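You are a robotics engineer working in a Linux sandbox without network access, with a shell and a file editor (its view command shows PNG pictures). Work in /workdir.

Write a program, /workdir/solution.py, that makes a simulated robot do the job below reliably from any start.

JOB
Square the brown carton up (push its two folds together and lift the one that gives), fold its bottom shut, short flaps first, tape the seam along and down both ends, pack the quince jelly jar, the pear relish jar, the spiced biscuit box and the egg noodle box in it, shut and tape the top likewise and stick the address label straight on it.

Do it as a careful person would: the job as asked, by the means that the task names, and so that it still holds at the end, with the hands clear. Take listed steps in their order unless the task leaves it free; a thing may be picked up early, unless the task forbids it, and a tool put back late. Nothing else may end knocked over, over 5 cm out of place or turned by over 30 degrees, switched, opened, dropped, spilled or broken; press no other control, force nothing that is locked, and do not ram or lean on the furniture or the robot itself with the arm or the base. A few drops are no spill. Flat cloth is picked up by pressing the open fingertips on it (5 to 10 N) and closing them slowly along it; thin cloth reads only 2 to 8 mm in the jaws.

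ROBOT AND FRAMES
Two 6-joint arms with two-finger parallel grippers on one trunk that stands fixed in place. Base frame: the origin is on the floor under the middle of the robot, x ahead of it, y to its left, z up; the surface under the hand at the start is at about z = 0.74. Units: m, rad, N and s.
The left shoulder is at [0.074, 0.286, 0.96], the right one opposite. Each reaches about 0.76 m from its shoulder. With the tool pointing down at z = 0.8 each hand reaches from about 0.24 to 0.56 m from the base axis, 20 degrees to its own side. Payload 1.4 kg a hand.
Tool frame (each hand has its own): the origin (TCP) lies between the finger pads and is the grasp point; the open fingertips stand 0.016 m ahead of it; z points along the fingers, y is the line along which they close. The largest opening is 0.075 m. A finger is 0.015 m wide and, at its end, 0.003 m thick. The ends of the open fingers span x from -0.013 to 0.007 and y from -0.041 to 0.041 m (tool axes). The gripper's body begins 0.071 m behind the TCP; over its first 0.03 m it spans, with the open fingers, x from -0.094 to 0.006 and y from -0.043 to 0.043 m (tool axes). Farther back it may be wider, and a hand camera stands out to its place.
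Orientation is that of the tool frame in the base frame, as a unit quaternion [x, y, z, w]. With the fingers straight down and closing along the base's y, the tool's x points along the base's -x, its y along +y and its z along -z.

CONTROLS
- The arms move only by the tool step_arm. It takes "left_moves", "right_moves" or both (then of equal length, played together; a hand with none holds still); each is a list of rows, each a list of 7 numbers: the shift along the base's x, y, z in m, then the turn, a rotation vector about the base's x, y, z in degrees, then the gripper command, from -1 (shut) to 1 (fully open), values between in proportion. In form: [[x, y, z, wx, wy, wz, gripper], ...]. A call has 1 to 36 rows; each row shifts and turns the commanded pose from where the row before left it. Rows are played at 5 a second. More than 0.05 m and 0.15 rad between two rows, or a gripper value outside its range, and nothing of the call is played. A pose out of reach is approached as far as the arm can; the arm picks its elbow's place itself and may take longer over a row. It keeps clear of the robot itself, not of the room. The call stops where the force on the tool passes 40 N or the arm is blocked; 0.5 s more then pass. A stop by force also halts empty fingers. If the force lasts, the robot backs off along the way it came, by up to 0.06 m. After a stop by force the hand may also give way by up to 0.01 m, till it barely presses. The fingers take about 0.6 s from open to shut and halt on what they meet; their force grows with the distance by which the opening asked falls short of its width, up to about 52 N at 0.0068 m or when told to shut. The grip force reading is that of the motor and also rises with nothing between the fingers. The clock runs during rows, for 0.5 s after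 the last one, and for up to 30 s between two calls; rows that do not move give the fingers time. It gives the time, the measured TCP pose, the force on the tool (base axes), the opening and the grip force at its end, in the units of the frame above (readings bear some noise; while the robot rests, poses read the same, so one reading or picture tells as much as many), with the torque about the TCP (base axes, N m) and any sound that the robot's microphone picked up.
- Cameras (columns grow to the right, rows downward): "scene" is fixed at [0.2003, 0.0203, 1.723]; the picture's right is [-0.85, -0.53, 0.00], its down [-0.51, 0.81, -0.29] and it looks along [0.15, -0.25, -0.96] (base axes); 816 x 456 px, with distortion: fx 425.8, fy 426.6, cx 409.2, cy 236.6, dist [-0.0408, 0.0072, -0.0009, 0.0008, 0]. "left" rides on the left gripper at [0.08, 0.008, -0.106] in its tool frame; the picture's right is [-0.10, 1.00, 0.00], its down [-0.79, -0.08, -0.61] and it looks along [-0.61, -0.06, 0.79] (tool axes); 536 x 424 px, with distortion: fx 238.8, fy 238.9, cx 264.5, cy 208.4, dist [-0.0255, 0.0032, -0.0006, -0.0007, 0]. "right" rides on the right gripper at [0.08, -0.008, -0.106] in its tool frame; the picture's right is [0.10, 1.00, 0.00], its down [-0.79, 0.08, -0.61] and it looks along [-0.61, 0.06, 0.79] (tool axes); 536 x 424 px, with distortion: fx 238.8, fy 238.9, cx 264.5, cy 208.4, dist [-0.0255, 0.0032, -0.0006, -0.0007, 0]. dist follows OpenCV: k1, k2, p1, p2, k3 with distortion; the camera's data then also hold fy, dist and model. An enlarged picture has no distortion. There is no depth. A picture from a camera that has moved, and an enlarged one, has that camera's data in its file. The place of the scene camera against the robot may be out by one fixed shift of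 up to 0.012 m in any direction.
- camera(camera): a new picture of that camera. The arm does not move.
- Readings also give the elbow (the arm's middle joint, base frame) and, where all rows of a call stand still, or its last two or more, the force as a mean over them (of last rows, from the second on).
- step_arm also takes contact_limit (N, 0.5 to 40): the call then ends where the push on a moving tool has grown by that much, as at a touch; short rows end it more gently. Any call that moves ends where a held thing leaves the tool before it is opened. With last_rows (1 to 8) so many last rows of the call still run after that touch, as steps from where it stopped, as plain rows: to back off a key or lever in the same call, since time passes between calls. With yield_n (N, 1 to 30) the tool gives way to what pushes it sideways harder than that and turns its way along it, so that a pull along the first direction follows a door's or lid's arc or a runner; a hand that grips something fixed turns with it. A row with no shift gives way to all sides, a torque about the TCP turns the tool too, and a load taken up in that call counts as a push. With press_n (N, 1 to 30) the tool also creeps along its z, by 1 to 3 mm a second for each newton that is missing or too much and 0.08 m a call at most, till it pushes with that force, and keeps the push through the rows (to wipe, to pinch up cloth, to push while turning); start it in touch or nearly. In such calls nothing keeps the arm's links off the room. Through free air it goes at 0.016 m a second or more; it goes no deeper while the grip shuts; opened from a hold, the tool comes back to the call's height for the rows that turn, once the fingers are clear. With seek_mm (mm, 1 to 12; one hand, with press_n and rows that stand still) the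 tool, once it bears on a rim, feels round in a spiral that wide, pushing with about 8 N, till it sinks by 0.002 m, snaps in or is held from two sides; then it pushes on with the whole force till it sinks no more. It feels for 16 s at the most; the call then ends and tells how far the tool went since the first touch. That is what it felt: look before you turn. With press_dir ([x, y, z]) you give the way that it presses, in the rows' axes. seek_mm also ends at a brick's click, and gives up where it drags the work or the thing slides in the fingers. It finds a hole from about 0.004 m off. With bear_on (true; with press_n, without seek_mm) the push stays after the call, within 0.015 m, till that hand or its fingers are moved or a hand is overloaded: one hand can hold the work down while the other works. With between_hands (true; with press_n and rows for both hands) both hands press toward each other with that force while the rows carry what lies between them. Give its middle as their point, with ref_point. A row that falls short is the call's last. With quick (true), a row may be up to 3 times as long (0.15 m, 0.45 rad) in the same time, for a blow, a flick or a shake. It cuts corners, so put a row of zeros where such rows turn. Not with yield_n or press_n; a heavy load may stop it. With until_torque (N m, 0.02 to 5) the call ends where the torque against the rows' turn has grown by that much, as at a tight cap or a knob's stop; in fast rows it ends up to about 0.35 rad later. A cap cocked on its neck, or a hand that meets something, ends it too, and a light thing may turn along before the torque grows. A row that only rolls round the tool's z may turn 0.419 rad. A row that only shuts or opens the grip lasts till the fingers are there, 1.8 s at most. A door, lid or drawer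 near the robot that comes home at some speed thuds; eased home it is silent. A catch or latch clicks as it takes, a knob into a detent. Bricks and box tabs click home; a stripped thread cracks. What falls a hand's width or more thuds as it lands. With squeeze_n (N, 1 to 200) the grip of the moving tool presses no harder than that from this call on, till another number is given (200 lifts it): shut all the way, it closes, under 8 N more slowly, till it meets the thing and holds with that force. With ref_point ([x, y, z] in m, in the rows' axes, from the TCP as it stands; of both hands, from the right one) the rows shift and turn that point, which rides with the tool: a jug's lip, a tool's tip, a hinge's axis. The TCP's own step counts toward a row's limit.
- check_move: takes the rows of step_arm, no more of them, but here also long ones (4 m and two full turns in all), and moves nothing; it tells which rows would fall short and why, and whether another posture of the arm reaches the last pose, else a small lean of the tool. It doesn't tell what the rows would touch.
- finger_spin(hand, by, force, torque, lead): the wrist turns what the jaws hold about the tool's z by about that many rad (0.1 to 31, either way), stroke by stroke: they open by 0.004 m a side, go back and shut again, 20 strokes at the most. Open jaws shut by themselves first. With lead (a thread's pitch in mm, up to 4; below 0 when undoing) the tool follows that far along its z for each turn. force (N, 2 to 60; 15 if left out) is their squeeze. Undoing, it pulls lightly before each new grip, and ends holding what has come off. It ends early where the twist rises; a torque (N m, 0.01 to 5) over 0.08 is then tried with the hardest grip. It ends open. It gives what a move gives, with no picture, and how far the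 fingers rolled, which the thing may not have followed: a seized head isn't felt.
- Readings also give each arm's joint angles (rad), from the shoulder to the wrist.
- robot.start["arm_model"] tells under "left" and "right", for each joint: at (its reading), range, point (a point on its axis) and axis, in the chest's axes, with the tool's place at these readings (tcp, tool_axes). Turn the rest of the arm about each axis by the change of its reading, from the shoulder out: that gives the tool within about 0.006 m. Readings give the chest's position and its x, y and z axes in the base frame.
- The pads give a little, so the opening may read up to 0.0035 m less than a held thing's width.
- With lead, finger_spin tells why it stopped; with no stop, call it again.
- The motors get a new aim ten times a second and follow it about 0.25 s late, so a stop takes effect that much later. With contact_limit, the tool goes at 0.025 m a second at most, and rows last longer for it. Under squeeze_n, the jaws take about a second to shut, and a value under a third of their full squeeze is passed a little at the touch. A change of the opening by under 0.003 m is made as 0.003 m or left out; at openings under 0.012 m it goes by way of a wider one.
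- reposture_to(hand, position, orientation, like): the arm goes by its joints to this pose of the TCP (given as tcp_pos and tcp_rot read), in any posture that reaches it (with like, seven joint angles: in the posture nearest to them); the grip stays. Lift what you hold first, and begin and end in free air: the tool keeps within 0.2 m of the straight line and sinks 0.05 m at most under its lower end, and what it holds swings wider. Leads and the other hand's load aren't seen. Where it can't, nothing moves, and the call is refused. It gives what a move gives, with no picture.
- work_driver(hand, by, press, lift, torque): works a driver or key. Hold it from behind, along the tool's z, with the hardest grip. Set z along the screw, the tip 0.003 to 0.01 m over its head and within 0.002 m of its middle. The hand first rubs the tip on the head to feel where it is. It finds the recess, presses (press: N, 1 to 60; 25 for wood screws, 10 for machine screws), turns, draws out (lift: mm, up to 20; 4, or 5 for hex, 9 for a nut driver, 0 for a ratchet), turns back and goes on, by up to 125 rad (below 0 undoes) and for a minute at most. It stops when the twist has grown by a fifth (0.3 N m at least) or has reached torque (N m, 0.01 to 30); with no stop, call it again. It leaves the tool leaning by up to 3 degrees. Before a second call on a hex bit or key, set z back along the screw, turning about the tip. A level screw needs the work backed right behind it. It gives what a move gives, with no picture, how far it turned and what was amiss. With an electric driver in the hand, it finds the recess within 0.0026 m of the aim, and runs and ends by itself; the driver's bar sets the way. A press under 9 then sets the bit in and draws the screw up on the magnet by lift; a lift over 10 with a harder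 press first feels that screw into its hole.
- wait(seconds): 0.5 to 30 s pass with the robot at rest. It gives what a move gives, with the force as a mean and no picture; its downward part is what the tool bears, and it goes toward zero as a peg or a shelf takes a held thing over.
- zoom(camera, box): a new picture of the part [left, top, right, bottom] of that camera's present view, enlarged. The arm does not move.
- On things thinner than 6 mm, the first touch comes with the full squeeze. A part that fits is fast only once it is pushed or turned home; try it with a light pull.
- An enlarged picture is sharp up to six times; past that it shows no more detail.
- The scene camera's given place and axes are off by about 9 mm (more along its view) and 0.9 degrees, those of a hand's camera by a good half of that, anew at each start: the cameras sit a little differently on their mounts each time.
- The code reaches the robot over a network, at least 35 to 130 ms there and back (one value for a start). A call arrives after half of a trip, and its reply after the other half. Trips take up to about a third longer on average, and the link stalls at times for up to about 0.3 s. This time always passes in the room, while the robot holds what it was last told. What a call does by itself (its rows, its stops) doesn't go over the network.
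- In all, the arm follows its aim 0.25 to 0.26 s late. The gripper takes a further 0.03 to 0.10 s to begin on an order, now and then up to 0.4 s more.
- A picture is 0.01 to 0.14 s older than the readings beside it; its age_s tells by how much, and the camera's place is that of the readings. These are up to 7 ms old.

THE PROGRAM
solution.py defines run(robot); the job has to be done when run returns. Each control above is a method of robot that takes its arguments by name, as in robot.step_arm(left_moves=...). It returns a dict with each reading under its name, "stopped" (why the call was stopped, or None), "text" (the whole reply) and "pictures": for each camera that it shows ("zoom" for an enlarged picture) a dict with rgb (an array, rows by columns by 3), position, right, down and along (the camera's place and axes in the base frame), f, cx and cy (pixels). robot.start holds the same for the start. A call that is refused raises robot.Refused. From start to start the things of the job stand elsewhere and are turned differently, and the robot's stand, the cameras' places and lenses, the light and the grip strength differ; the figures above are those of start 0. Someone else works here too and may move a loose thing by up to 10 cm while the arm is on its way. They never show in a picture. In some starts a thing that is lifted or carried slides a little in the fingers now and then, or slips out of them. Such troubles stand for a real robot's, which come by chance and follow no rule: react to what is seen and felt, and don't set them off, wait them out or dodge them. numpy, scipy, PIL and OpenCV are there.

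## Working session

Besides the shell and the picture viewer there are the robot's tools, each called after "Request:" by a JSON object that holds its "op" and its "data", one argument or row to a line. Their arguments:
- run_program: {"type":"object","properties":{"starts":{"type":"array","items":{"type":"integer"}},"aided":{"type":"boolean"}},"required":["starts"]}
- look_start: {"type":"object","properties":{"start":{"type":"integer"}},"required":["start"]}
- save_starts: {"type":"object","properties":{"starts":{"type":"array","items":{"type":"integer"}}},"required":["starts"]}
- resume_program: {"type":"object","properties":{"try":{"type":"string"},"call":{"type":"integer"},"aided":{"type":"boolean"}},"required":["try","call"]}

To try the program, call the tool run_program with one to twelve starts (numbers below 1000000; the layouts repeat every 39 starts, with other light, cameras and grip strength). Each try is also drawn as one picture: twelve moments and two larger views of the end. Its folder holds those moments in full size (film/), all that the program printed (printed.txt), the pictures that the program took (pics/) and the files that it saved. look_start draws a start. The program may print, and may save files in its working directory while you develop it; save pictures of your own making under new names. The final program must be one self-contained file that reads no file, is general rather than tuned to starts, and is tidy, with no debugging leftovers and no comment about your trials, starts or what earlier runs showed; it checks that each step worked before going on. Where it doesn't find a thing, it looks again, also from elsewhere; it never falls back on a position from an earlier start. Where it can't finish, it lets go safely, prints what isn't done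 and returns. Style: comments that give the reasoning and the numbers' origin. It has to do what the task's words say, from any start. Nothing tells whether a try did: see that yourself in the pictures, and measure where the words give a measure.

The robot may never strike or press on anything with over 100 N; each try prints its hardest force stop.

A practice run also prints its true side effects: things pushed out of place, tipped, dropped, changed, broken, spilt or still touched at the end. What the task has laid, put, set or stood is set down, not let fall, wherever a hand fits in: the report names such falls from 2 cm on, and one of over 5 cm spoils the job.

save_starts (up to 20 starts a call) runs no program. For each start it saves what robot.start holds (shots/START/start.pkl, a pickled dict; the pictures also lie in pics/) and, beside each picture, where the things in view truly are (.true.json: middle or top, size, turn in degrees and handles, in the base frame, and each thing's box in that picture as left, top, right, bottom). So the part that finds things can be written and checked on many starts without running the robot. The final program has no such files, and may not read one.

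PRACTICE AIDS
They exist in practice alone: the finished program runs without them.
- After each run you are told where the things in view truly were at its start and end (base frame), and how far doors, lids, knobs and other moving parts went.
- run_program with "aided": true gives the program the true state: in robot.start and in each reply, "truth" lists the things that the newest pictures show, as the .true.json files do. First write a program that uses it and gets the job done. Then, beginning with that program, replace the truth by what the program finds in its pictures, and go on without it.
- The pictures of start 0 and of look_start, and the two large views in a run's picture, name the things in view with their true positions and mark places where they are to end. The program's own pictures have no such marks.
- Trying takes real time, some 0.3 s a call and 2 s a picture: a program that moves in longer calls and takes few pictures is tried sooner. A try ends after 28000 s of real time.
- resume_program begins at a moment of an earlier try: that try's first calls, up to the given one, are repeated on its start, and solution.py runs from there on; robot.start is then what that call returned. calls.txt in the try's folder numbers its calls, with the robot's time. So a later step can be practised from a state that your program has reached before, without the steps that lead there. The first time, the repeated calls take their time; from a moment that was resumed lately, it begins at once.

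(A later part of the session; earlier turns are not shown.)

```bash
cd /workdir && cat src/k_pack.py && cat src/e_sight.py && cat /tmp/dv.py
```

```text
# ---------------------------------------------------------------- packing
# The hand fits between the flaps only with its jaws closing along the carton's length, near the
# middle, and with the fingers' straight edges toward a long wall. So the goods go in two rows of
# two, each against a long wall, and the carton stands endwise to the right arm, whose wrist can
# then face either wall.

class Slot:
    """How a good is packed: its size along the carton and across it, its place (x, and the side
    of y), the turns of the hand that grip it so, and how far from its middle it is held."""

    def __init__(self, size, x, side, yaws, squeeze, toward=0.0):
        self.width, self.squeeze = size[0], squeeze
        self.frame = Pose((x, side * (WIDE - size[1] / 2 - 0.004), 0.006 - DEEP), rot(Z, -90 * side))
        # Any lower, and the hand's camera would meet a flap. The lean centres the hand's body between the flaps.
        hold = Pose((-toward, 0, 0.058), lean(0, 6))
        self.grips = [Pose(R=rot(Z, yaw)) @ hold for yaw in yaws]
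        self.tool = self.frame @ hold


# Light boxes are spoilt by a hard grip.
SLOTS = [Slot((0.048, 0.075), -0.037, 1, (0, 180), 10, 0.012), Slot((0.06, 0.048), -0.033, -1, (90, 270), 10),
         *(Slot((0.05, 0.055), 0.038, side, range(0, 360, 20), 20) for side in (1, -1))]


def pack_place(shop):
    work = work_place(shop).p
    place = vec(max(0.39, shop.front(work[1]) + 0.095), max(work[1] - 0.06, min(work[1], -0.25)), TABLE)
    return level(*place[:2], bearing(shop.right, place) + 180, TABLE)


def reach_stations(pose, width):
    return [(pose, min(WIDEST, width + 0.026)), (pose @ Pose(-0.055 * Z), WIDEST), (pose + 0.06 * Z, width)]


def spans(width, twist):
    """Whether the open jaws go round a thing with 5 mm to spare on each side, when they are turned off square to it."""
    return width < WIDEST - 0.01 - 0.0005 * abs(twist)


def packable(shop, good, slot, pose):
    """The score and the grip with which the right hand can take a good from a pose, pointing straight down."""
    return shop.rank(shop.right, [(grip, reach_stations(pose @ grip, slot.width)) for grip in slot.grips], shop.all(good), False)


def free_spot(shop, good):
    """The frame on the table or the parts board that is the clearest of all else, in both hands' reach."""
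    spots = np.array([[x, y, BOARD + 0.03, 0.0] for x in np.arange(0.24, 0.5, 0.01) for y in np.arange(-0.2, 0.14, 0.01)])
    on_board = shop.board.shapes[0].beyond(shop.board.pose.inv() @ spots[:, :3])[:, :2].max(1)
    margins = [0.44 - np.linalg.norm(spots[:, :2] - (0.06, -0.3), axis=1), 0.56 - np.linalg.norm(spots[:, :2] - (0.06, 0.3), axis=1),
               3 * (np.abs(on_board + 0.005) - 0.03), spots[:, 0] - shop.front(0) - 0.04]
    margins += [shape.gaps(spots) - 0.055 for shape in shop.room(good, shop.board, shop.gun_board)]
    margins += [shape.gaps(spots) - 0.09 for shape in shop.carton.shapes]
    best = np.min(margins, 0).argmax()
    return level(*spots[best, :2], good.place[2], BOARD if on_board[best] < 0 else TABLE)


def free_places(shop, good, slot):
    """Poses on the free spot from which a good can be packed."""
    spot = free_spot(shop, good)
    places = [spot @ Pose(R=rot(Z, turned)) for turned in range(-90, 91, 30)]
    scores = [packable(shop, good, slot, place)[0] for place in places]
    return [place for place, score in zip(places, scores) if score >= min(0.8, max(scores) - 0.1)]


def relay(shop, good, slot, least):
    """Bring a good nearer with a leaning hand, as the right one has to point straight down to pack it.
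    False if no way of doing so scores more than least."""
    places, size, plans = free_places(shop, good, slot), 2 * good.parts[0].half, []
    for twist, arm in itertools.product((0, 12, -12, 24, -24) if good.period else (0,), shop.rig.arms):
        options, pose = [], good.pose @ Pose(R=rot(Z, twist))
        for yaw in range(0, 360, 90 if good.period else 15):
            width = size[0] if yaw % 180 else size[1]
            for tilt in (0, 15, 30, 40, 50, -15, -30) if spans(width, twist) else ():
                grip = Pose((0, 0, good.size[2] - 0.014), lean(yaw, tilt))
                options += [((arm, grip, width, twist, place), reach_stations(pose @ grip, width) + reach_stations(place @ grip, width))
                            for place in places]
        score, key = shop.rank(arm, options, shop.all(good), False)
        plans.append((min(score, 0.8) - 0.02 * len(plans), key))
    score, key = max(plans, key=lambda plan: plan[0])
    SCORES.append(('relay', score)); log('relay', good.name, round(score, 2), key and (key[0].name, key[1].R[:, 2].round(2), key[3]))
    if score <= least:
        return False
    arm, grip, width, twist, place = key
    shop.park(shop.other(arm))
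    if pick_up(shop, arm, good, grip, width, slot.squeeze, 0.06, twist):
        set_down(shop, arm, place)
    shop.park(shop.left)
    return True


def right_up(shop, good, slot, least):
    """Give a toppled good a quarter turn upward. Where no hand can, it is first laid down in a better way, even twice.
    False if no way of doing so scores more than least."""
    (length, width, height), spot, boxes = good.size, free_spot(shop, good), shop.all(good)
    raised = at_point(length / 2 * Z, rot(Y, -90), height / 2 * Z)
    places = [spot @ Pose(R=rot(Z, yaw)) for yaw in range(0, 360, 30)]
    # A box may be raised by either end. As a jar is round, the hand may also lean across it.
    ends, leans = ((0, 180), (0,)) if good.period == 180 else ((0,), (0, 15, -15))
    holds = [(arm, Pose(R=rot(Z, end)),
              Pose((0.004, 0, height / 2), rot(X, across)) @ Pose((0.005 + 0.0002 * abs(across)) * Z, lean(180, tilt, roll)))
             for across in leans for arm in shop.rig.arms for end in ends for tilt in range(-45, 76, 15) for roll in (0, 180)]

    def scores(pose, lying=True):
        return np.minimum(0.9, [shop.rank(arm, [(grip, reach_stations(pose @ (end if lying else raised) @ grip, width))], boxes, False)[0]
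                                for arm, end, grip in holds])

    # Tables of places by holds. A way scores as its worst move does, and 0.15 less for each move more.
    twists = [twist for twist in (0, 24, -24) if spans(width, twist)]
    now = np.array([scores(good.pose @ Pose(R=rot(Z, twist))) - 0.1 * bool(twist) for twist in twists])
    lying, upright = np.array([scores(place) for place in places]), np.array([scores(place, False) for place in places])
    onward = upright
    for _ in range(2):
        worth = np.minimum(lying, onward.max(0)).max(1) - 0.15
        onward = np.vstack([upright, np.minimum(lying, worth[:, None])])
    ways = np.minimum(now.max(0), onward)
    if ways.max() <= least:
        return False
    row, column = np.unravel_index(ways.argmax(), ways.shape)
    (arm, end, grip), place, rises = holds[column], places[row % len(places)], row < len(places)
    log('right_up', good.name, round(ways.max(), 2), rises, arm.name, grip.R[:, 2].round(2), twists[now[:, column].argmax()])
    shop.park(shop.other(arm))
    if pick_up(shop, arm, good, end @ grip, width, slot.squeeze, 0.06, twists[now[:, column].argmax()]):
        set_down(shop, arm, place @ raised @ end if rises else place)
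        if rises:
            good.rest([size[2] for size, *_ in good.ways].index(length))
            good.pose, good.floor = place @ Pose(R=rot(Z, 90 * (good.size[1] != width))), place.p[2]
    shop.park(shop.left)
    return True


def make_room(shop, goods):
    """Draw the carton away from goods that lie close to it, round the right arm's base, so that it stays endwise to that.
    False if there are none, or if it cannot go 2 cm farther off."""
    balls = np.vstack([placed(good.pose, good.balls) for good in goods])

    def gap(carton):
        return min(wall.gaps(balls).min() for wall in carton.walls)

    def clear(carton):
        floor = carton.walls[-1].balls()
        return (min(shape.gaps(floor).min() for shape in shop.room()) > 0.01
                and carton.pose.p[0] > shop.front(carton.pose.p[1]) + 0.085 and abs(bearing(shop.right, carton.pose.p)) < 25)

    cartons = [shop.carton]
    for step in (-3, 3):
        cartons += itertools.takewhile(clear, (shop.carton.but(pose=shop.carton.pose.turned(rot(Z, step * k), vec(0.06, -0.3, 0)))
                                               for k in range(1, 8)))
    best = max(cartons, key=gap)
    log('ROOM', round(gap(shop.carton), 3), round(gap(best), 3), best.pose.p.round(3))
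    if gap(shop.carton) > 0.08 or gap(best) < gap(shop.carton) + 0.02:
        return False
    draw_to(shop, best.pose, bend=False)
    let_go(shop, shop.right)
    shop.see_carton()
    shop.maybe = []
    return True


def put_in(shop, slot, grip):
    """Lower the held good into the carton clear of the flaps, take it to its wall, and set it down there."""
    rig, right = shop.rig, shop.right

    def hand(height, off_wall=0.0, tilt=0.0):
        rim = shop.carton.pose
        pose = rim @ slot.tool @ Pose(-slid * X) + height * Z + off_wall * (rim.R @ slot.frame.R[:, 0])
        return pose.turned(rot(rim.R[:, 1], tilt), pose.p - 0.03 * Z)

    def sinks(pose):
        """One that stops short has come down on a neighbour."""
        rig.move(right, pose, step=0.008)
        return right.pose.p[2] < pose.p[2] + 0.016

    slid = 0.0
    # High up, the wrist cannot point straight down.
    tilt = shop.choose(right, [(tilt, [(hand(0.18, 0.018, tilt), 0)]) for tilt in (0, 8, 16)])
    shop.go(right, hand(0.18, 0.018, tilt))
    check_load(right)
    shop.see_held(right)
    slid = np.clip((right.hold.p - grip.inv().p)[0] / 2, -0.005, 0.005)
    shop.see_carton(near=2, far=2)
    rig.move(right, hand(0.18, 0.018, tilt), step=0.015)
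    for nudge in (0, 0.004, 0.008):
        outward = nudge * shop.carton.pose.R @ unit(np.sign(slot.frame.p) * (1, 1, 0))
        rig.move(right, hand(0.1, 0.012), hand(0.078) + outward, step=0.012)
        rig.settle(right)
        if sinks(hand(0.035) + outward) and sinks(hand(0) + outward):
            break
        shop.note("short")
        rig.move(right, hand(0.085), step=0.012)
        shop.see_carton(near=2, far=2)
    else:
        raise Trouble(f"{right.load.name} does not go into the carton")
    shop.note("in")
    check_load(right)
    right.carry(None)
    rig.move(right, right.target - 0.002 * Z, rows=3)
    right.grip = right.width
    rig.move(right, right.target, grip=right.width + 0.009, rows=5)
    shop.note("left")
    rig.move(right, hand(0.07), hand(0.135, 0.004), step=0.015)


def pack_next(shop):
    """Pack the good that is easiest to take; its place is then free for those out of reach or toppled."""
    right = shop.right

    def brought(least):
        return any((right_up if good.way else relay)(shop, good, slot, least) for good, slot in waiting)

    for _ in range(8):
        if any(good.pose and good.astray for good in shop.goods):
            shop.park(right)
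            find_goods(shop)
        waiting = sorted(((good, slot) for good, slot in zip(shop.goods, SLOTS) if good.pose),
                         key=lambda each: norm(each[0].pose.p[:2] - (0.06, -0.3)))
        if not waiting:
            return
        score, grip, good, slot = max(((*packable(shop, good, slot, good.pose), good, slot) for good, slot in waiting if not good.way),
                                      key=lambda option: option[0], default=(0, None, None, None))
        log('direct', good and good.name, round(score, 2))
        if score >= 0.4:
            if pick_up(shop, right, good, grip, slot.width, slot.squeeze, 0.06):
                return put_in(shop, slot, grip)
        # Brushing a neighbour is the last resort.
        elif not (brought(0.05) or make_room(shop, [good for good, _ in waiting]) or brought(-0.55)):
            break
    raise Trouble("the goods are not all packed")


def find_astray(shop, good):
    """Seek a good that has fallen or been moved, over more and more of the table.

    From afar, tape and card can look like a jar, so what is found is then looked at from all sides."""
    last, others = good.pose, shop.around(good)

    def nearer(point):
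        return shop.left if point[1] > -0.15 else shop.right

    for arm, place in [(nearer(last.p), last.p), *shop.lookouts]:
        with contextlib.suppress(Trouble):
            shop.face(arm, place, 0.3)
        views = shop.glance(place, 0.35)
        shop.park(arm)
        if good.seek_ways(views, others, shop.floor_under, last.p, 0.5, 0.7 * SEEN):
            point = good.pose.p
            *_, views = shop.viewpoints(point, [nearer(point)])
            shop.park(nearer(point))
            if good.seek_ways(views, others, shop.floor_under, point, 0.06, 1.2 * SEEN):
                good.astray = False
                return
            others = others + [can(0.03, 0.04, None, *point)]
    good.pose = last
    if not (shop.carton.floored and shop.carton.under(last.p, 0.015)):
        raise Trouble(f"{good.name} is not to be seen")
    print(f"{good.name} slipped over the carton and is not on the table; it is taken to have fallen in")
    good.pose = None


def find_goods(shop):
    for good in shop.goods:
        try:
            if good.pose and not good.astray:
                shop.find(good, shop.left)
        except Trouble:
            good.astray = True  # knocked over by one that fell
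    shop.park(shop.left)
    for good in shop.goods:
        if good.pose and good.astray:
            find_astray(shop, good)


# ---------------------------------------------------------------- seeing
# Every thing has a model of boxes and cans. It is first sought by its colour in a map of the
# table, and its edges are then fitted to those in the pictures of any or all of the cameras.

def tints(rgb):
    """ln(red / green), ln(blue / green) and ln(green); shade changes little but the last."""
    red, green, blue = np.moveaxis(np.log(rgb.astype(np.float32) + 8), -1, 0)
    return np.stack([red - green, blue - green, green], -1)


# Ranges of the three tints, wide enough for sun, shade and the cameras' colour casts.
PAINTS = {
    "table": ((-0.3, 0.07), (-0.45, -0.07), (3.2, 5.6)),
    "tan": ((0.09, 0.75), (-0.95, -0.2), (3.0, 9)),
    "amber": ((0.05, 9), (-9, -0.65), (0, 9)),
    "red": ((0.85, 9), (-9, 0.1), (0, 9)),
    "card": ((-0.02, 0.2), (-0.28, 0.1), (4.4, 9)),
    "lid": ((-0.04, 0.7), (-9, 0.04), (2.5, 9)),
    "teal": ((-9, -0.35), (-0.55, 0.2), (2.4, 9)),
    "purple": ((0.2, 9), (0.3, 9), (0, 9)),
    "blue": ((-1.2, -0.02), (0.08, 9), (2.9, 9)),
    "orange": ((0.04, 1.2), (-9, -0.12), (3.0, 9)),
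    "white": ((-0.08, 0.16), (-0.18, 0.15), (5.0, 9)),
    "black": ((-0.2, 0.3), (-0.3, 0.3), (0, 4.65)),
    "glare": ((-0.1, 0.2), (-0.3, 0.2), (5.3, 9)),
}


def painted(colours, paint):
    """How surely (0 to 1) tints are of a paint."""
    if paint == "not table":
        return 1 - painted(colours, "table")
    if " or " in paint:
        return np.max([painted(colours, each) for each in paint.split(" or ")], 0)
    low, high = np.array(PAINTS[paint], np.float32).T
    inside = np.minimum(colours - low, high - colours) / np.float32([0.05, 0.08, 0.3])
    return np.clip(0.5 + inside, 0, 1).prod(-1)


def colours_at(view, pixels):
    return tints(cv2.remap(view.rgb, pixels.astype(np.float32), None, cv2.INTER_LINEAR, borderMode=cv2.BORDER_REPLICATE))


def visible(view, points, others=()):
    """Which points are in the picture and hidden neither by an arm nor by the shapes others."""
    pixels = view.project(points)
    shown = ((pixels > 2) & (pixels < np.subtract(view.size, 3))).all(1)
    away = points[shown] - view.pose.p
    depth = np.linalg.norm(away, axis=1)
    rays = away / depth[:, None]
    to_balls = view.blockers[:, :3] - view.pose.p
    along = rays @ to_balls.T
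    free = ~((along > 0) & (along < depth[:, None])
             & ((to_balls ** 2).sum(1) - along ** 2 < view.blockers[:, 3] ** 2)).any(1)
    for shape in others:
        free &= shape.cast(view.pose.p, rays)[0] > depth - 0.006
    shown[shown] = free & (rays @ view.pose.R[:, 2] > 0.3)
    return shown


CELL = 0.005
MAP = np.stack(np.meshgrid(np.arange(0.1, 0.95, CELL), np.arange(-0.95, 0.55, CELL), indexing="ij"), -1)


def colour_map(views, paint, height, others=()):
    """For each cell of the map, at a height, the share of the views that show a paint, unless the shapes others hide it."""
    points = np.dstack([MAP, np.full(MAP.shape[:2], height)])
    total, count = np.zeros(MAP.shape[:2]), np.full(MAP.shape[:2], 0.3)
    for view in views:
        shown = visible(view, points[::2, ::2].reshape(-1, 3), others).reshape(points[::2, ::2].shape[:2])
        shown = np.kron(shown, np.ones((2, 2)))[:len(MAP), :MAP.shape[1]] * (1 if view.arm else 2)
        total += shown * painted(colours_at(view, view.project(points)), paint)
        count += shown
    return (total / count).astype(np.float32)


def patches(shares, size, yaws, near, reach, count):
    """The (x, y, yaw) at which a rectangle best covers a patch of a map and nothing around it."""
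    cells = np.arange(-int(norm(size) / 2 / CELL) - 5, int(norm(size) / 2 / CELL) + 6) * CELL
    grid = np.stack(np.meshgrid(cells, cells, indexing="ij"), -1)
    scores = []
    for yaw in yaws:
        beyond = (np.abs(grid @ rot(Z, yaw)[:2, :2]) - np.divide(size, 2)).max(-1)
        inside, ring = beyond < 0, (beyond > 0.004) & (beyond < 0.022)
        scores.append(cv2.filter2D(shares, -1, inside / inside.sum() - 0.7 * ring / ring.sum()))
    scores, found = np.array(scores), []
    if near is not None:
        scores[:, np.linalg.norm(MAP - near[:2], axis=-1) > reach] = -9
    for _ in range(count):
        k, i, j = np.unravel_index(scores.argmax(), scores.shape)
        if scores[k, i, j] > 0.15:
            found.append(vec(*MAP[i, j], yaws[k]))
        scores[:, np.linalg.norm(MAP - MAP[i, j], axis=-1) < min(0.04, 0.8 * min(size))] = -9
    return found


def border(shares, width, nearest, farthest):
    """The (x, y, yaw) of the line, about along y, behind which the shares rise the most, and by how much."""
    grid = np.stack(np.meshgrid(np.arange(-0.08, 0.081, CELL), np.arange(-width / 2, width / 2, CELL), indexing="ij"), -1)
    found = []
    for yaw in np.arange(-6, 6.1, 0.5):
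        behind = grid @ vec(cos(yaw), sin(yaw))
        kernel = np.clip(behind / CELL, -1, 1) * (np.abs(behind) < 0.02)
        rise = cv2.filter2D(shares, -1, 2 * kernel / np.abs(kernel).sum(), borderType=cv2.BORDER_CONSTANT)
        rise[(MAP[..., 0] < nearest) | (MAP[..., 0] > farthest)] = 0
        found.append(((*MAP.reshape(-1, 2)[rise.argmax()], yaw), rise.max()))
    return max(found, key=lambda f: f[1])


class Outline:
    """The edges of a model that one view can show, and the picture's edges across each of them."""

    STEP = 0.0005

    def __init__(self, view, shapes, others, spacing):
        self.view, eye = view, view.pose.p
        edges = [shape.edges(eye, spacing) for shape in shapes]
        self.shares = [shares for shares, _ in edges]
        points, along = self.place(shapes), np.vstack([along for _, along in edges])
        depth = np.linalg.norm(points - eye, axis=1)
        side = np.cross((points - eye) / depth[:, None], along)
        length = np.linalg.norm(side, axis=1)
        side /= length[:, None] + 1e-9
        # A ray on either side of an edge tells if it is an outline, a crease, or hidden.
        hits = []
        for sign in (-1, 1):
            rays = (points + 0.0005 * sign * side - eye) / depth[:, None]
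            depths, normals = map(np.array, zip(*(shape.cast(eye, rays) for shape in shapes)))
            first, each = depths.argmin(0), np.arange(len(rays))
            hits.append((depths[first, each] - depth, normals[first, each], first))
        (gap_a, normal_a, part_a), (gap_b, normal_b, part_b) = hits
        paints = np.array([shape.paint or "" for shape in shapes])
        smooth = ((np.maximum(gap_a, gap_b) < 0.007) & ((normal_a * normal_b).sum(1) > 0.9)
                  & (paints[part_a] == paints[part_b]))
        paints = paints[np.where(gap_a < gap_b, part_a, part_b)]
        self.kept = ((np.abs(np.minimum(gap_a, gap_b)) < 0.007) & ~smooth & (length > 0.25) & (paints != "")
                     & visible(view, points, others))
        rim = np.maximum(gap_a, gap_b) > 1
        self.side = (side * np.where(gap_a < gap_b, 1, -1)[:, None])[self.kept]
        self.points, self.along, self.paints, self.rim = (a[self.kept] for a in (points, along, paints, rim))
        self.weights = np.where(rim, 1, 0.5)[self.kept] * length[self.kept]
        self.pixel = float(np.median(depth)) / view.f

    def place(self, shapes):
        return np.vstack([shape.pose @ (shares * shape.half) for shape, shares in zip(shapes, self.shares)])

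    def profiles(self, reach, blur):
        """For each point, how well an edge of the picture fits at each offset across the outline."""
        view, count = self.view, round(reach / self.STEP)
        pixels = view.project(self.points)
        across = (view.project(self.points + self.STEP * self.side) - pixels)[:, None] * np.arange(-count, count + 1)[:, None]
        colours = np.mean([colours_at(view, view.project(self.points + slide * self.along)[:, None] + across)
                           for slide in (-0.002, -0.0007, 0.0007, 0.002)], 0)
        half = max(1, round(self.pixel / self.STEP))
        change = np.roll(colours, half, 1) - np.roll(colours, -half, 1)
        strength = cv2.blur((change ** 2 * np.float32([3, 3, 1])).sum(-1), (half | 1, 1))
        peaks = (strength >= np.roll(strength, 1, 1)) & (strength > np.roll(strength, -1, 1))
        peaks[:, :half + 1] = peaks[:, -half - 1:] = False
        own = np.zeros(strength.shape, np.float32)
        for paint in set(self.paints):
            own[self.paints == paint] = painted(colours[self.paints == paint], paint)
        inner, outer = np.roll(own, 2 * half + 1, 1), np.roll(own, -2 * half - 1, 1)
        fitting = peaks * strength / (strength + 0.02) * (0.15 + 0.85 * inner) * (1 - 0.35 * outer * self.rim[:, None])
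        width = math.hypot(blur, 0.6 * self.pixel) / self.STEP
        bell = np.exp(-0.5 * (np.arange(-int(3 * width), int(3 * width) + 1) / width) ** 2)
        spread = fitting * 0
        for offset, height in enumerate(bell, -int(3 * width)):
            spread = np.maximum(spread, height * np.roll(fitting, offset, 1))
        return spread


class Fit:
    """The values at which model(values), a list of shapes, best fits the views' edges.

    spread is how far each value may be from the guess. quality is the share of the model's
    visible edges that were found, evidence their length beyond what chance would give, and doubt
    how far each value could still be out."""

    def __init__(self, model, guess, spread, views, others=(), spacing=0.008):
        guess, spread = np.array(guess, float), np.array(spread, float)
        self.values, self.quality, self.evidence, self.doubt = guess, 0.0, 0.0, spread
        chance = np.random.default_rng(0)
        for share, blur in ((1, 0.003), (0.35, 0.0016), (0.12, 0.0009)):
            shapes = model(self.values)
            self.outlines = [o for o in (Outline(view, shapes, others, spacing) for view in views) if len(o.points) > 5]
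            if not self.outlines:
                return
            nudged = [model(self.values + 0.01 * step) for step in np.diag(spread)]
            slopes = np.vstack([np.transpose([((o.place(n)[o.kept] - o.points) * o.side).sum(1) / 0.01 for n in nudged])
                                for o in self.outlines])
            reach = min(0.07, 0.007 + 2.2 * share * np.linalg.norm(slopes, axis=1).max())
            profiles = np.vstack([o.profiles(reach, blur) for o in self.outlines])
            weights = np.concatenate([o.weights / math.sqrt(1 + o.pixel / 0.001) for o in self.outlines])
            length, weights = weights.sum() * spacing, weights / weights.sum()
            rows, so_far = np.arange(len(profiles)), (self.values - guess) / spread

            def found(steps):
                columns = np.rint(steps @ slopes.T / Outline.STEP).astype(int) + profiles.shape[1] // 2
                return profiles[rows, np.clip(columns, 0, profiles.shape[1] - 1)]

            # Random search, narrowing on the best few; a slight pull keeps unseen values at the guess.
            steps = chance.normal(size=(int(2500 * share), len(guess))) * share
            steps[0] = 0
            for scale in share * 0.6 * 0.68 ** np.arange(9):
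                scores = found(steps) @ weights - 0.003 * ((steps + so_far) ** 2).sum(1)
                best = steps[np.argsort(-scores)[:12]]
                jitter = chance.normal(size=(30, 12, len(guess))) * (chance.random((30, 12, len(guess))) < 0.55)
                steps = np.vstack([best, *(best + scale * jitter)])
            self.values = self.values + best[0] * spread
        support = found(best[:1])[0] * weights
        self.quality = float(support.sum())
        self.evidence = length * (self.quality - 0.2)
        # Each 3 cm of edge that was found counts as one measurement good to 1.5 mm.
        knowledge = (slopes.T * support) @ slopes * length / 0.03 / 0.0015 ** 2
        self.doubt = spread * np.sqrt(np.diag(np.linalg.inv(knowledge + np.eye(len(guess)))))

    def contrast(self):
        """How surely (0 to 1) the colours 5 mm inside the outline differ from those outside; across wood grain they do not."""
        sure, weights = [], []
        for o in self.outlines:
            pixels = o.view.project(o.points + o.side * vec(-0.007, -0.005, -0.003, 0.003, 0.005, 0.007)[:, None, None])
            inner, outer = colours_at(o.view, pixels).reshape(2, 3, -1, 3).mean(1)
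            change = (inner - outer) ** 2 @ (3, 3, 0.5)
            sure.append(change / (change + 0.15))
            weights.append(o.weights * o.rim + 1e-9)
        return np.average(np.concatenate(sure), weights=np.concatenate(weights))
exec(open('/workdir/tools/vw.py').read())
def case(run,n,back=12):
    import glob
    cks=sorted(glob.glob(f'/workdir/runs/{run}/ck_*.pkl')); ck=[c for c in cks if int(c.split('ck_')[1][:4])<=n][-1]
    s=renew(pickle.load(open(ck,'rb'))[0]); s.shunned=[]
    for arm in s.rig.arms:
        arm.read=PARKED.copy(); arm.aim=forward(arm.side,arm.read); arm.lead=arm.lead*0; arm.trim=arm.trim*0; arm.carry(None)
    return s,views_of(run,s,n-back,n)
def show(views,points,name,half=0.09,size=200):
    rows=[]
    for p in points:
        T=[]
        for v in views[:8]:
            u=v.project(p); h=half*v.f/max(0.05,norm(p-v.pose.p))
            M=np.array([[size/2/h,0,size/2-u[0]*size/2/h],[0,size/2/h,size/2-u[1]*size/2/h]])
            T.append(cv2.warpAffine(v.rgb,M,(size,size)))
        T+=[T[0]*0]*(8-len(T)); rows.append(np.hstack(T))
    return np.vstack(rows)
```

```bash
cd /workdir && cat src/j_tape.py
```

```text
# ---------------------------------------------------------------- picking up and setting down

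def lost_load(arm):
    return arm.load and abs(arm.width - arm.girth) > 0.006


def check_load(arm):
    if lost_load(arm):
        raise Trouble(f"{arm.load.name} has slipped")


def close_on(shop, arm, thing, grip, opening, width, squeeze):
    """Shut a hand on a thing that is so wide, with a grip (the tool's pose in its frame); False if the thing has moved."""
    rig = shop.rig

    def hand(back=0.0):
        return thing.pose @ grip @ Pose(-back * Z)

    shop.go(arm, hand(0.055), grip=opening)
    if not shop.find(thing, arm):
        return False
    if norm(arm.pose.p - hand().p) > 0.07:
        shop.go(arm, hand(0.055))
    rig.move(arm, hand(0.03), step=0.015)
    rig.settle(arm)
    rig.move(arm, hand(), step=0.01)
    rig.settle(arm)
    try:
        # Shut at full speed, a finger that meets the thing first would strike it.
        rig.move(arm, arm.target, grip=width - 0.004, rows=7, squeeze_n=squeeze)
    except Stopped as stop:
        # A thing that turns square to the jaws comes free of them for a moment.
        if "left the tool" not in str(stop):
            raise
    rig.move(arm, arm.target, grip=0, rows=3)
    shop.note("grip", thing.pose.p)
    return True


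def open_from(shop, arm, thing, opening):
    shop.rig.move(arm, arm.target, grip=opening, rows=5)
    shop.rig.move(arm, arm.target @ Pose(-0.055 * Z), step=0.015)
    shop.find(thing, arm)


def pick_up(shop, arm, thing, grip, width, squeeze, lift, twist=0):
    """Grip a thing and lift it; False if that has to be tried anew.

    The hand may come turned by twist about the upright, as the jaws turn a light thing square to them."""
    twisted, opening = Pose(R=rot(Z, twist)) @ grip, min(WIDEST, width + 0.026)
    if not close_on(shop, arm, thing, twisted, opening, width, squeeze):
        return False
    if abs(arm.width - width) >= 0.006:
        open_from(shop, arm, thing, opening)
        return False
    # The jaws centre it and turn it square to them; the hand's other errors stay.
    hand = thing.pose @ twisted
    arm.carry(thing, grip.inv() + (arm.pose.inv() @ hand.p) * (1, 0, 1))
    arm.source, arm.girth, thing.pose = hand @ grip.inv(), arm.width, None
    shop.rig.move(arm, arm.target, rows=2)
    shop.rig.move(arm, arm.target + lift * Z, step=0.012)
    check_load(arm)
    return True


def set_down(shop, arm, pose, above=0.05):
    """Lower the held thing onto its place, let that take the weight, and let go."""
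    rig, thing, tool = shop.rig, arm.load, pose @ arm.hold.inv()
    shop.go(arm, tool + above * Z)
    check_load(arm)
    rig.settle(arm)
    rig.move(arm, tool + 0.01 * Z, step=0.015)
    rig.move(arm, tool, step=0.004)
    arm.carry(None)
    thing.pose, thing.floor = pose, pose.p[2]
    rig.play({arm: [arm.goal] * 3})
    arm.grip = arm.width - 0.004
    shop.note("down", thing.pose.p)
    rig.move(arm, tool, grip=min(WIDEST, arm.width + 0.024), rows=7)
    rig.move(arm, tool @ Pose(-0.055 * Z), step=0.015)


# ---------------------------------------------------------------- the tape gun
# Only with the tool's x toward the roller can the wrist lean the gun as far as the work needs.
# The wrist does not roll far enough to take it so as it lies, so it is turned on its board first.

HANDLE = 0.024
WORKING = Pose((-0.057, -0.0175, 0.027), axes(-Z, x=X))
TURNING = [Pose((-0.08, -0.0175, 0.027), rot(Y, -tilt) @ axes(-Z, x=-X)) for tilt in (0, 15, 30)]


def grasp_stations(pose, grip):
    return [(pose @ grip, 0.05), (pose @ grip @ Pose(-0.055 * Z), 0.05), (pose @ grip + 0.03 * Z, 0.05)]


def swing_gun(shop):
    """A gun that has fallen out of reach is swung about its heavy roll, till its handle points at the robot.

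    To get there, the hand leans across the handle, as little as it can, and holds it by its edges."""
    right, gun, opening = shop.right, shop.gun, 0.058
    to_go = wrap(bearing(right, gun.pose.p) - gun.place[2])

    def swung(by):
        return gun.pose @ Pose(R=rot(Z, by))

    def stations(grip, by):
        return [(gun.pose @ grip, opening, *gun.shapes[1:]),
                *((swung(angle) @ grip @ Pose(-back * Z), opening) for angle, back in ((0, 0.055), (by, 0), (by, 0.055)))]

    boxes, options = shop.all(gun, shop.gun_board), []
    for across in (0, 15, 25, 33, 40):
        for along, askew, tilt, roll, most in itertools.product((-0.06, -0.08, -0.13), (0, 20, -20), range(-45, 46, 15), (0, 180), (60, 35)):
            grip = Pose((along, -0.0175, 0.03), rot(X, math.copysign(across, to_go)) @ lean(askew, tilt, roll))
            by = float(np.clip(to_go, -most, most))
            options.append(((grip, by), stations(grip, by)))
        if shop.rank(right, options, boxes)[0] > 0.6:
            break
    grip, by = shop.choose(right, options, boxes)
    log('SWING', round(by), across, grip.p[0], grip.R[:, 2].round(2), grip.R[:, 1].round(2))
    if close_on(shop, right, gun, grip, opening, HANDLE, 20):
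        shop.rig.move(right, *(swung(angle) @ grip for angle in steps(0, by, 6)), step=0.012)
        gun.pose = swung(by)
        shop.note("swung", gun.pose.p)
        open_from(shop, right, gun, opening)


def shift_gun(shop, places, then=()):
    """Lay the gun on the best of the places, where the grips then will be within reach."""
    right, gun, boxes = shop.right, shop.gun, shop.all(shop.gun, shop.gun_board)
    grips = [grip for grip in [*TURNING, WORKING] if shop.rank(right, [(grip, grasp_stations(gun.pose, grip))], boxes)[0] > 0]
    if not grips:
        return swing_gun(shop)
    grip, place = shop.choose(right, [((grip, place), grasp_stations(gun.pose, grip) + [station for each in (grip, *then)
                                                                                      for station in grasp_stations(place, each)])
                                      for grip in grips for place in places], boxes)
    if pick_up(shop, right, gun, grip, HANDLE, 200, 0.025):
        set_down(shop, right, place, 0.025)


def take_gun(shop):
    right, gun, board = shop.right, shop.gun, shop.gun_board.pose
    if right.load:
        return
    shop.find(gun, right)
    shop.gun_home = shop.gun_home or gun.pose
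    # With 0.15 rad left to the elbow, the arm is 5 mm from its full length.
    for room in (0.15, 0.15, 0.15, 0.05, 0.05, 0.05, 0.05):
        if gun.floor < BOARD or min(right.room(inverse(1, pose)) for pose, _ in grasp_stations(gun.pose, WORKING)) < room:
            shift_gun(shop, [level(*(board @ (along * Y))[:2], yaw, BOARD) @ Pose(-vec(*HUB, 0))
                             for yaw in range(20, 76, 5) for along in (-0.06, -0.03, 0, 0.03, 0.06)], [WORKING])
        elif pick_up(shop, right, gun, WORKING, HANDLE, 200, 0.055):
            return
    raise Trouble("the right hand does not get hold of the tape gun")


def lay_gun_down(shop):
    if shop.right.load:
        set_down(shop, shop.right, shop.right.source)


def return_gun(shop):
    for _ in range(4):
        shop.find(shop.gun, shop.right)
        off = shop.gun_home.inv() @ shop.gun.pose
        if norm(off.p) < 0.02 and abs(heading(off.R[:, 0])) < 12:
            return
        shift_gun(shop, [shop.gun_home])
    raise Trouble("the tape gun is not back in its place")


# ---------------------------------------------------------------- taping
# A station of the roller is its x and z in the rim's frame, how far the gun leans from level
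# toward the right, and the force along x and z. Tape sticks where the roller presses with 3 N
# or more; it rips as it comes off the roll, and snaps on the blade as the gun is lifted away.

ON_TOP, ON_END = SHEET / 2 + 0.01, LONG + SHEET + 0.01
TOP_LEAN, END_LEAN = 60, 116


def gun_hand(shop, x, z, tilt):
    return shop.carton.pose @ Pose((x, 0, z), rot(Y, tilt) @ rot(X, 90)) @ Pose(-ROLLER) @ shop.right.hold.inv()


def roll(shop, *stations):
    """Take the roller from the first station through the others; True if tape came off."""
    right, rows = shop.right, []
    for start, end in zip(np.array(stations), np.array(stations[1:])):
        count = max(2, (np.abs(end - start) / (0.008, 0.008, 5, 2, 2)).max())
        rows += [start + share * (end - start) for share in steps(0, 1, 1 / count)]
    shop.rig.play({right: [right.solve(gun_hand(shop, *row[:3])) for row in rows]},
                  {right: [(right.hold @ ROLLER, shop.carton.pose.R @ vec(row[3], 0, row[4])) for row in rows]})
    log('ROLL', np.round(stations[-1], 3), (shop.carton.pose.inv() @ (right.pose @ right.hold @ ROLLER)).round(3), (right.felt(right.hold @ ROLLER) @ shop.carton.pose.R).round(1))
    return "rip" in shop.rig.heard


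def bring_gun(shop, x, z, tilt):
    """Hold the roller at a station, and look how the gun lies in the jaws."""
    shop.go(shop.right, gun_hand(shop, x, z, tilt))
    check_load(shop.right)
    shop.see_held(shop.right)
    shop.rig.move(shop.right, gun_hand(shop, x, z, tilt), rows=2)
    shop.rig.settle(shop.right)


def cut(shop, x, tilt):
    roll(shop, (x, ON_TOP, tilt, 0, -7), (x, ON_TOP, tilt, 0, 0), (x, ON_TOP + 0.02, tilt, 0, 0))
    shop.rig.move(shop.right, gun_hand(shop, x, 0.08, tilt), gun_hand(shop, x + 0.12, 0.11, tilt), step=0.016)


def tape_seam(shop):
    """Roll tape along the seam; the left hand makes way once the roller holds the flaps down."""
    rig, left = shop.rig, shop.left
    start, end = LONG - 0.009, 0.006 - LONG
    shop.maybe = sprung_states(shop.carton)
    take_gun(shop)
    if not left.force:
        hold_longs(shop)
    bring_gun(shop, start, ON_TOP + 0.02, TOP_LEAN)
    roll(shop, (start, ON_TOP + 0.02, TOP_LEAN, 0, 0), (start, ON_TOP, TOP_LEAN, 0, 0), (start, ON_TOP, TOP_LEAN, 0, -8),
         (0.04, ON_TOP, TOP_LEAN, 0, -8))
    rig.move(left, left.target, force=-2 * Z, rows=3)
    rig.move(left, left.target + 0.015 * Z, left.target + 0.03 * Z - 0.12 * shop.carton.pose.R[:, 0], rows=3)
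    shop.park(left)
    taped = roll(shop, (0.04, ON_TOP, TOP_LEAN, 0, -8), (end, ON_TOP, TOP_LEAN - 15, 0, -7))
    cut(shop, end, TOP_LEAN - 15)
    shop.go(shop.right, gun_hand(shop, ON_END + 0.04, 0.03, END_LEAN))
    shop.note("seam")
    if not taped:
        raise Trouble("no tape came off along the seam")
    for turned in (0, 45):
        shop.face(left, shop.carton.pose @ (-LONG / 2 * X), 0.16, turned)
        if seen_flat(shop):
            return
    raise Trouble("the tape does not hold the long flaps flat")


def brace(shop):
    """Straddle the upper left edge: one finger holds the carton down, the other backs its end wall."""
    rig, left, rim = shop.rig, shop.left, shop.carton.pose
    options = []
    for tilt in (35, 45, 55, 62):
        for sign in (1, -1):
            for askew in (0, 10, 20):
                R = rot(Z, askew) @ axes(X * sin(tilt) - Z * cos(tilt), x=sign * Y)
                pose = rim @ at_point(vec(0.02 * cos(tilt) - LONG - SHEET, 0, SHEET / 2 - 0.02 * sin(tilt)), R, TIP)
                options.append((pose, [(pose, 0.04, *shop.carton.shapes), (pose @ BACK, 0.04)]))
    pose = shop.choose(left, options)
    shop.go(left, pose @ BACK, grip=0.04)
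    if shop.carton_moved():
        return brace(shop)
    rig.move(left, pose + 0.008 * Z - 0.008 * rim.R[:, 0], step=0.012)
    rig.settle(left)
    rig.move(left, pose - 0.003 * rim.R[:, 0], force=-2 * Z, rows=4)
    rig.move(left, pose, force=-7 * Z + 1.5 * rim.R[:, 0], rows=4)


def tape_end(shop):
    """Roll tape up the right end wall, and on over the seam's tape."""
    rig, left = shop.rig, shop.left
    low, high, start = -0.048, -0.008, LONG - 0.007
    turn_to_work(shop)
    take_gun(shop)
    shop.go(shop.right, gun_hand(shop, ON_END + 0.04, 0.03, END_LEAN))
    brace(shop)
    shop.see_carton()
    bring_gun(shop, ON_END + 0.015, low, END_LEAN)
    taped = [roll(shop, (ON_END + 0.015, low, END_LEAN, 0, 0), (ON_END, low, END_LEAN, -2, 0))]
    rig.play({left: [left.goal]}, {left: (TIP, -7 * Z + 3.5 * shop.carton.pose.R[:, 0])})
    taped += [roll(shop, (ON_END, low, END_LEAN, -2, 0), (ON_END, low, END_LEAN, -5.5, 0))]
    taped += [roll(shop, (ON_END, a, END_LEAN, -5.5, 0), (ON_END, b, END_LEAN, -5.5, 0))
              for a, b in itertools.pairwise(np.linspace(low, high, 5))]
    shop.note("wall")
    roll(shop, (ON_END, high, END_LEAN, -5.5, 0), (ON_END, high, END_LEAN, -2, 0))
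    rig.play({left: [left.goal]}, {left: (TIP, -7 * Z)})
    roll(shop, (ON_END, high, END_LEAN, -2, 0), (ON_END + 0.008, high, END_LEAN, 0, 0), (ON_END + 0.006, ON_TOP + 0.012, END_LEAN - 15, 0, 0),
         (start, ON_TOP + 0.014, TOP_LEAN, 0, 0))
    shop.see_carton()
    roll(shop, (start, ON_TOP + 0.014, TOP_LEAN, 0, 0), (start, ON_TOP, TOP_LEAN, 0, 0), (start, ON_TOP, TOP_LEAN, 0, -7),
         (0.05, ON_TOP, TOP_LEAN, 0, -7))
    cut(shop, 0.05, TOP_LEAN)
    let_go(shop, left, 0.05)
    shop.note("end")
    if sum(taped) < 2:
        raise Trouble("the tape has not stuck to the end wall")


# ---------------------------------------------------------------- turning the carton with both hands

def choose_both(shop, options, stations):
    """The best option for each hand, where stations(arm, option) lists their stations side by side."""
    left, right = shop.rig.arms
    keys = {right: shop.choose(right, [(key, stations(right, key)) for key in options(right)], mate=False)}
    mates = [shop.mate(left, pose, width) for pose, width, *_ in stations(right, keys[right])]
    return keys | {left: shop.choose(left, [(key, stations(left, key)) for key in options(left)], mate=mates)}


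def swivel(shop, wall, by):
    """Clamp the shut carton between a fingertip of each hand, and slide it onto the work place, turned
    clockwise by so much. wall is the direction, in the carton's own axes, of the right hand's side."""
    rig, deep = shop.rig, SHEET + (WIDE if wall % 180 else LONG)
    # Set off by 10 degrees, the squeeze does most of the turning, and the slippery fingers still do not slide.
    offset = 0.18 * deep * np.clip(by / 30, -1, 1)

    def state(share):
        start = shop.carton.pose
        return shop.carton.but(pose=Pose(start.p + share * (work_place(shop).p - start.p) * (1, 1, 0), rot(Z, -by * share) @ start.R))

    def inward(arm, share):
        return -arm.side * state(share).pose.R @ rot(Z, wall) @ X

    def hand(arm, key, share, gap=0.0):
        frame = state(share).pose @ Pose(R=rot(Z, wall))
        R = rot(Z, heading(frame.R[:, 0]) * key[1]) @ key[0]
        return at_point(frame @ vec(arm.side * (deep + gap), -arm.side * offset, -0.016), R, foremost(R, inward(arm, share)))

    def options(arm):
        return [(lean(arm.side * azimuth, tilt, roll), follows) for azimuth in range(0, 121, 30)
                for tilt in ((30, 45, 60) if arm is shop.left else (2, 8, 15, 25))
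                for roll in range(-180, 180, 30) for follows in (0, 0.5, 1)]

    states = [(share, gap, state(share).shapes) for share, gap in ((0, 0), (1, 0), (0.33, 0), (0.67, 0), (0, 0.012), (1, 0.012))]
    keys = choose_both(shop, options, lambda arm, key: [(hand(arm, key, share, gap), 0, *shapes) for share, gap, shapes in states])
    shop.go_both(lambda arm: hand(arm, keys[arm], 0, 0.012), 0)
    if shop.carton_moved():
        return
    shop.maybe = [state(share) for share in (1, 0.8, 0.6, 0.4, 0.2, 0)]
    rig.settle(*rig.arms)
    rig.play({arm: arm.line(hand(arm, keys[arm], 0), rows=5) for arm in rig.arms})
    rows = [(0, squeeze) for squeeze in (1, 2, 3, 4.5, 4.5)] + [(share, 4.5) for share in steps(0, 1, 4 / max(40, by))]
    rows += [(1, squeeze) for squeeze in (4.5, 4.5, 4.5, 3, 1.5, 0)]
    rig.play({arm: [arm.solve(hand(arm, keys[arm], share)) for share, _ in rows] for arm in rig.arms},
             {arm: [(TIP, squeeze * inward(arm, share)) for share, squeeze in rows] for arm in rig.arms})
    shop.note("swivelled")
    rig.play({arm: arm.line(hand(arm, keys[arm], 1, 0.012), rows=3) for arm in rig.arms})
    for arm in rig.arms:
        shop.back_off(arm)
    shop.see_carton(guesses=shop.maybe, shift=0.012)
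    shop.maybe = []


def turn_to_work(shop, beyond=0):
    """Swivel the shut carton till it stands on the work place, or turned clockwise beyond that."""
    for tries in range(6):
        off = work_place(shop).inv() @ shop.carton.pose
        to_go = wrap(heading(off.R[:, 0]) + beyond - 135) + 135
        if abs(to_go) < 7 + tries and norm(off.p[:2]) < 0.02 + 0.005 * tries:
            return
        lay_gun_down(shop)
        # The right hand can bear on a wall that faces between straight ahead and 120 degrees to the right.
        spare = {wall: wrap(heading(shop.carton.pose.R[:, 0]) + wall) + 120 for wall in (0, 90, 180, 270)}
        # The fingers slip along the walls, so a mere shift needs the walls that lie across it.
        across = {wall: abs(off.p @ off.R @ rot(Z, wall) @ X) * (abs(to_go) < 15) for wall in spare}
        wall = min((wall for wall in spare if -5 < spare[wall] < 130 + min(0, to_go)),
                   key=lambda wall: (max(0, to_go - spare[wall]), -across[wall], spare[wall]))
        swivel(shop, wall, min(to_go, spare[wall]))
    raise Trouble("the carton does not turn")


def change_ends(shop):
    """Count the other end as the right one, which is the only one that the gun can reach."""
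    shop.carton = shop.carton.but(pose=shop.carton.pose @ Pose(R=rot(Z, 180)))


def lay_over(shop):
    """Clamp the standing carton by its ends, and lay it on its far wall with the open end toward the robot.

    Each hand is open and bears with the pad of its outer finger, as the fingers' backs are slippery.
    They hold it toward the wall that has to come up, so that its own weight helps it over."""
    rig, pivot, place = shop.rig, vec(0, -0.032, -0.045), work_place(shop)

    def state(share):
        R = shop.carton.pose.toward(lying.pose, share).R
        moving = shop.carton.but(pose=at_point((1 - share) * (shop.carton.pose @ pivot) + share * (lying.pose @ pivot), R, pivot))
        return moving.but(pose=moving.pose + (TABLE - moving.lowest + 0.006 * sin(180 * share) ** 0.5) * Z)

    def hand(arm, key, share, gap=0.0):
        frame, (R, follows) = frames[share], key
        R = frame.R @ rot(X, max(0, 90 * share - follows)) @ R
        pad = vec(0, np.sign(arm.side * R[:, 1] @ frame.R[:, 0]) * WIDEST / 2, TIP[2])
        return at_point(frame @ (pivot + arm.side * (LONG + SHEET + gap) * X), R, pad)

    def both(shares, gap, squeeze, press=0):
        rig.play({arm: arm.line(*(hand(arm, keys[arm], share, gap) for share in shares)) for arm in rig.arms},
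                 {arm: (TIP, -arm.side * squeeze * place.R[:, 0] - press * Z) for arm in rig.arms})

    def options(arm):
        # At these slants the inner finger stays 1 cm or more off the near wall.
        return [(rot(X, raised) @ axes(-arm.side * X * cos(slant) - Z * sin(slant), x=sign * Y), follows)
                for slant, raised in ((30, 55), (30, 70), (38, 60), (38, 75), (45, 70), (45, 85)) for sign in (1, -1) for follows in (55, 70)]

    if shop.carton.floored:
        return
    lying = shop.carton.but(pose=place @ Pose(0.075 * Y, rot(X, -90)))
    lying = lying.but(pose=lying.pose + (TABLE - lying.lowest) * Z)
    shop.maybe = [Carton(lying.pose @ Pose(-DEEP * Z, rot(X, 180)), -lying.skew, floored=True), shop.carton]
    shares = np.linspace(0, 1, 21)
    for _ in range(4):
        frames = {share: state(share).pose for share in shares}
        states = [(share, gap, state(share).shapes) for share, gap in ((0, 0.02), (1, 0.02), *((share, 0) for share in shares[::5]))]
        keys = choose_both(shop, options, lambda arm, key: [(hand(arm, key, share, gap), WIDEST, *shapes) for share, gap, shapes in states])
        shop.go_both(lambda arm: hand(arm, keys[arm], 0, 0.02), WIDEST)
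        if not shop.carton_moved():
            break
    rig.settle(*rig.arms)
    for gap in (0.005, 0):
        both([0] * 3, gap, 0)
    both([0] * 4, 0, 6)
    shop.note("clamped")
    for k in range(1, 21, 4):  # in stages, for the carton to follow
        both(shares[k:k + 4], 0, 6)
    both([1] * 3, 0, 6, 1.5)
    shop.note("laid")
    both([1] * 3, 0, 0)
    both([1] * 3, 0.02, 0)
    shop.carton = shop.maybe[0]
    shop.park(shop.left)
    if not shop.see_carton(shop.right, guesses=shop.maybe, shift=0.012).floored:
        raise Trouble("the carton has not gone over")
```

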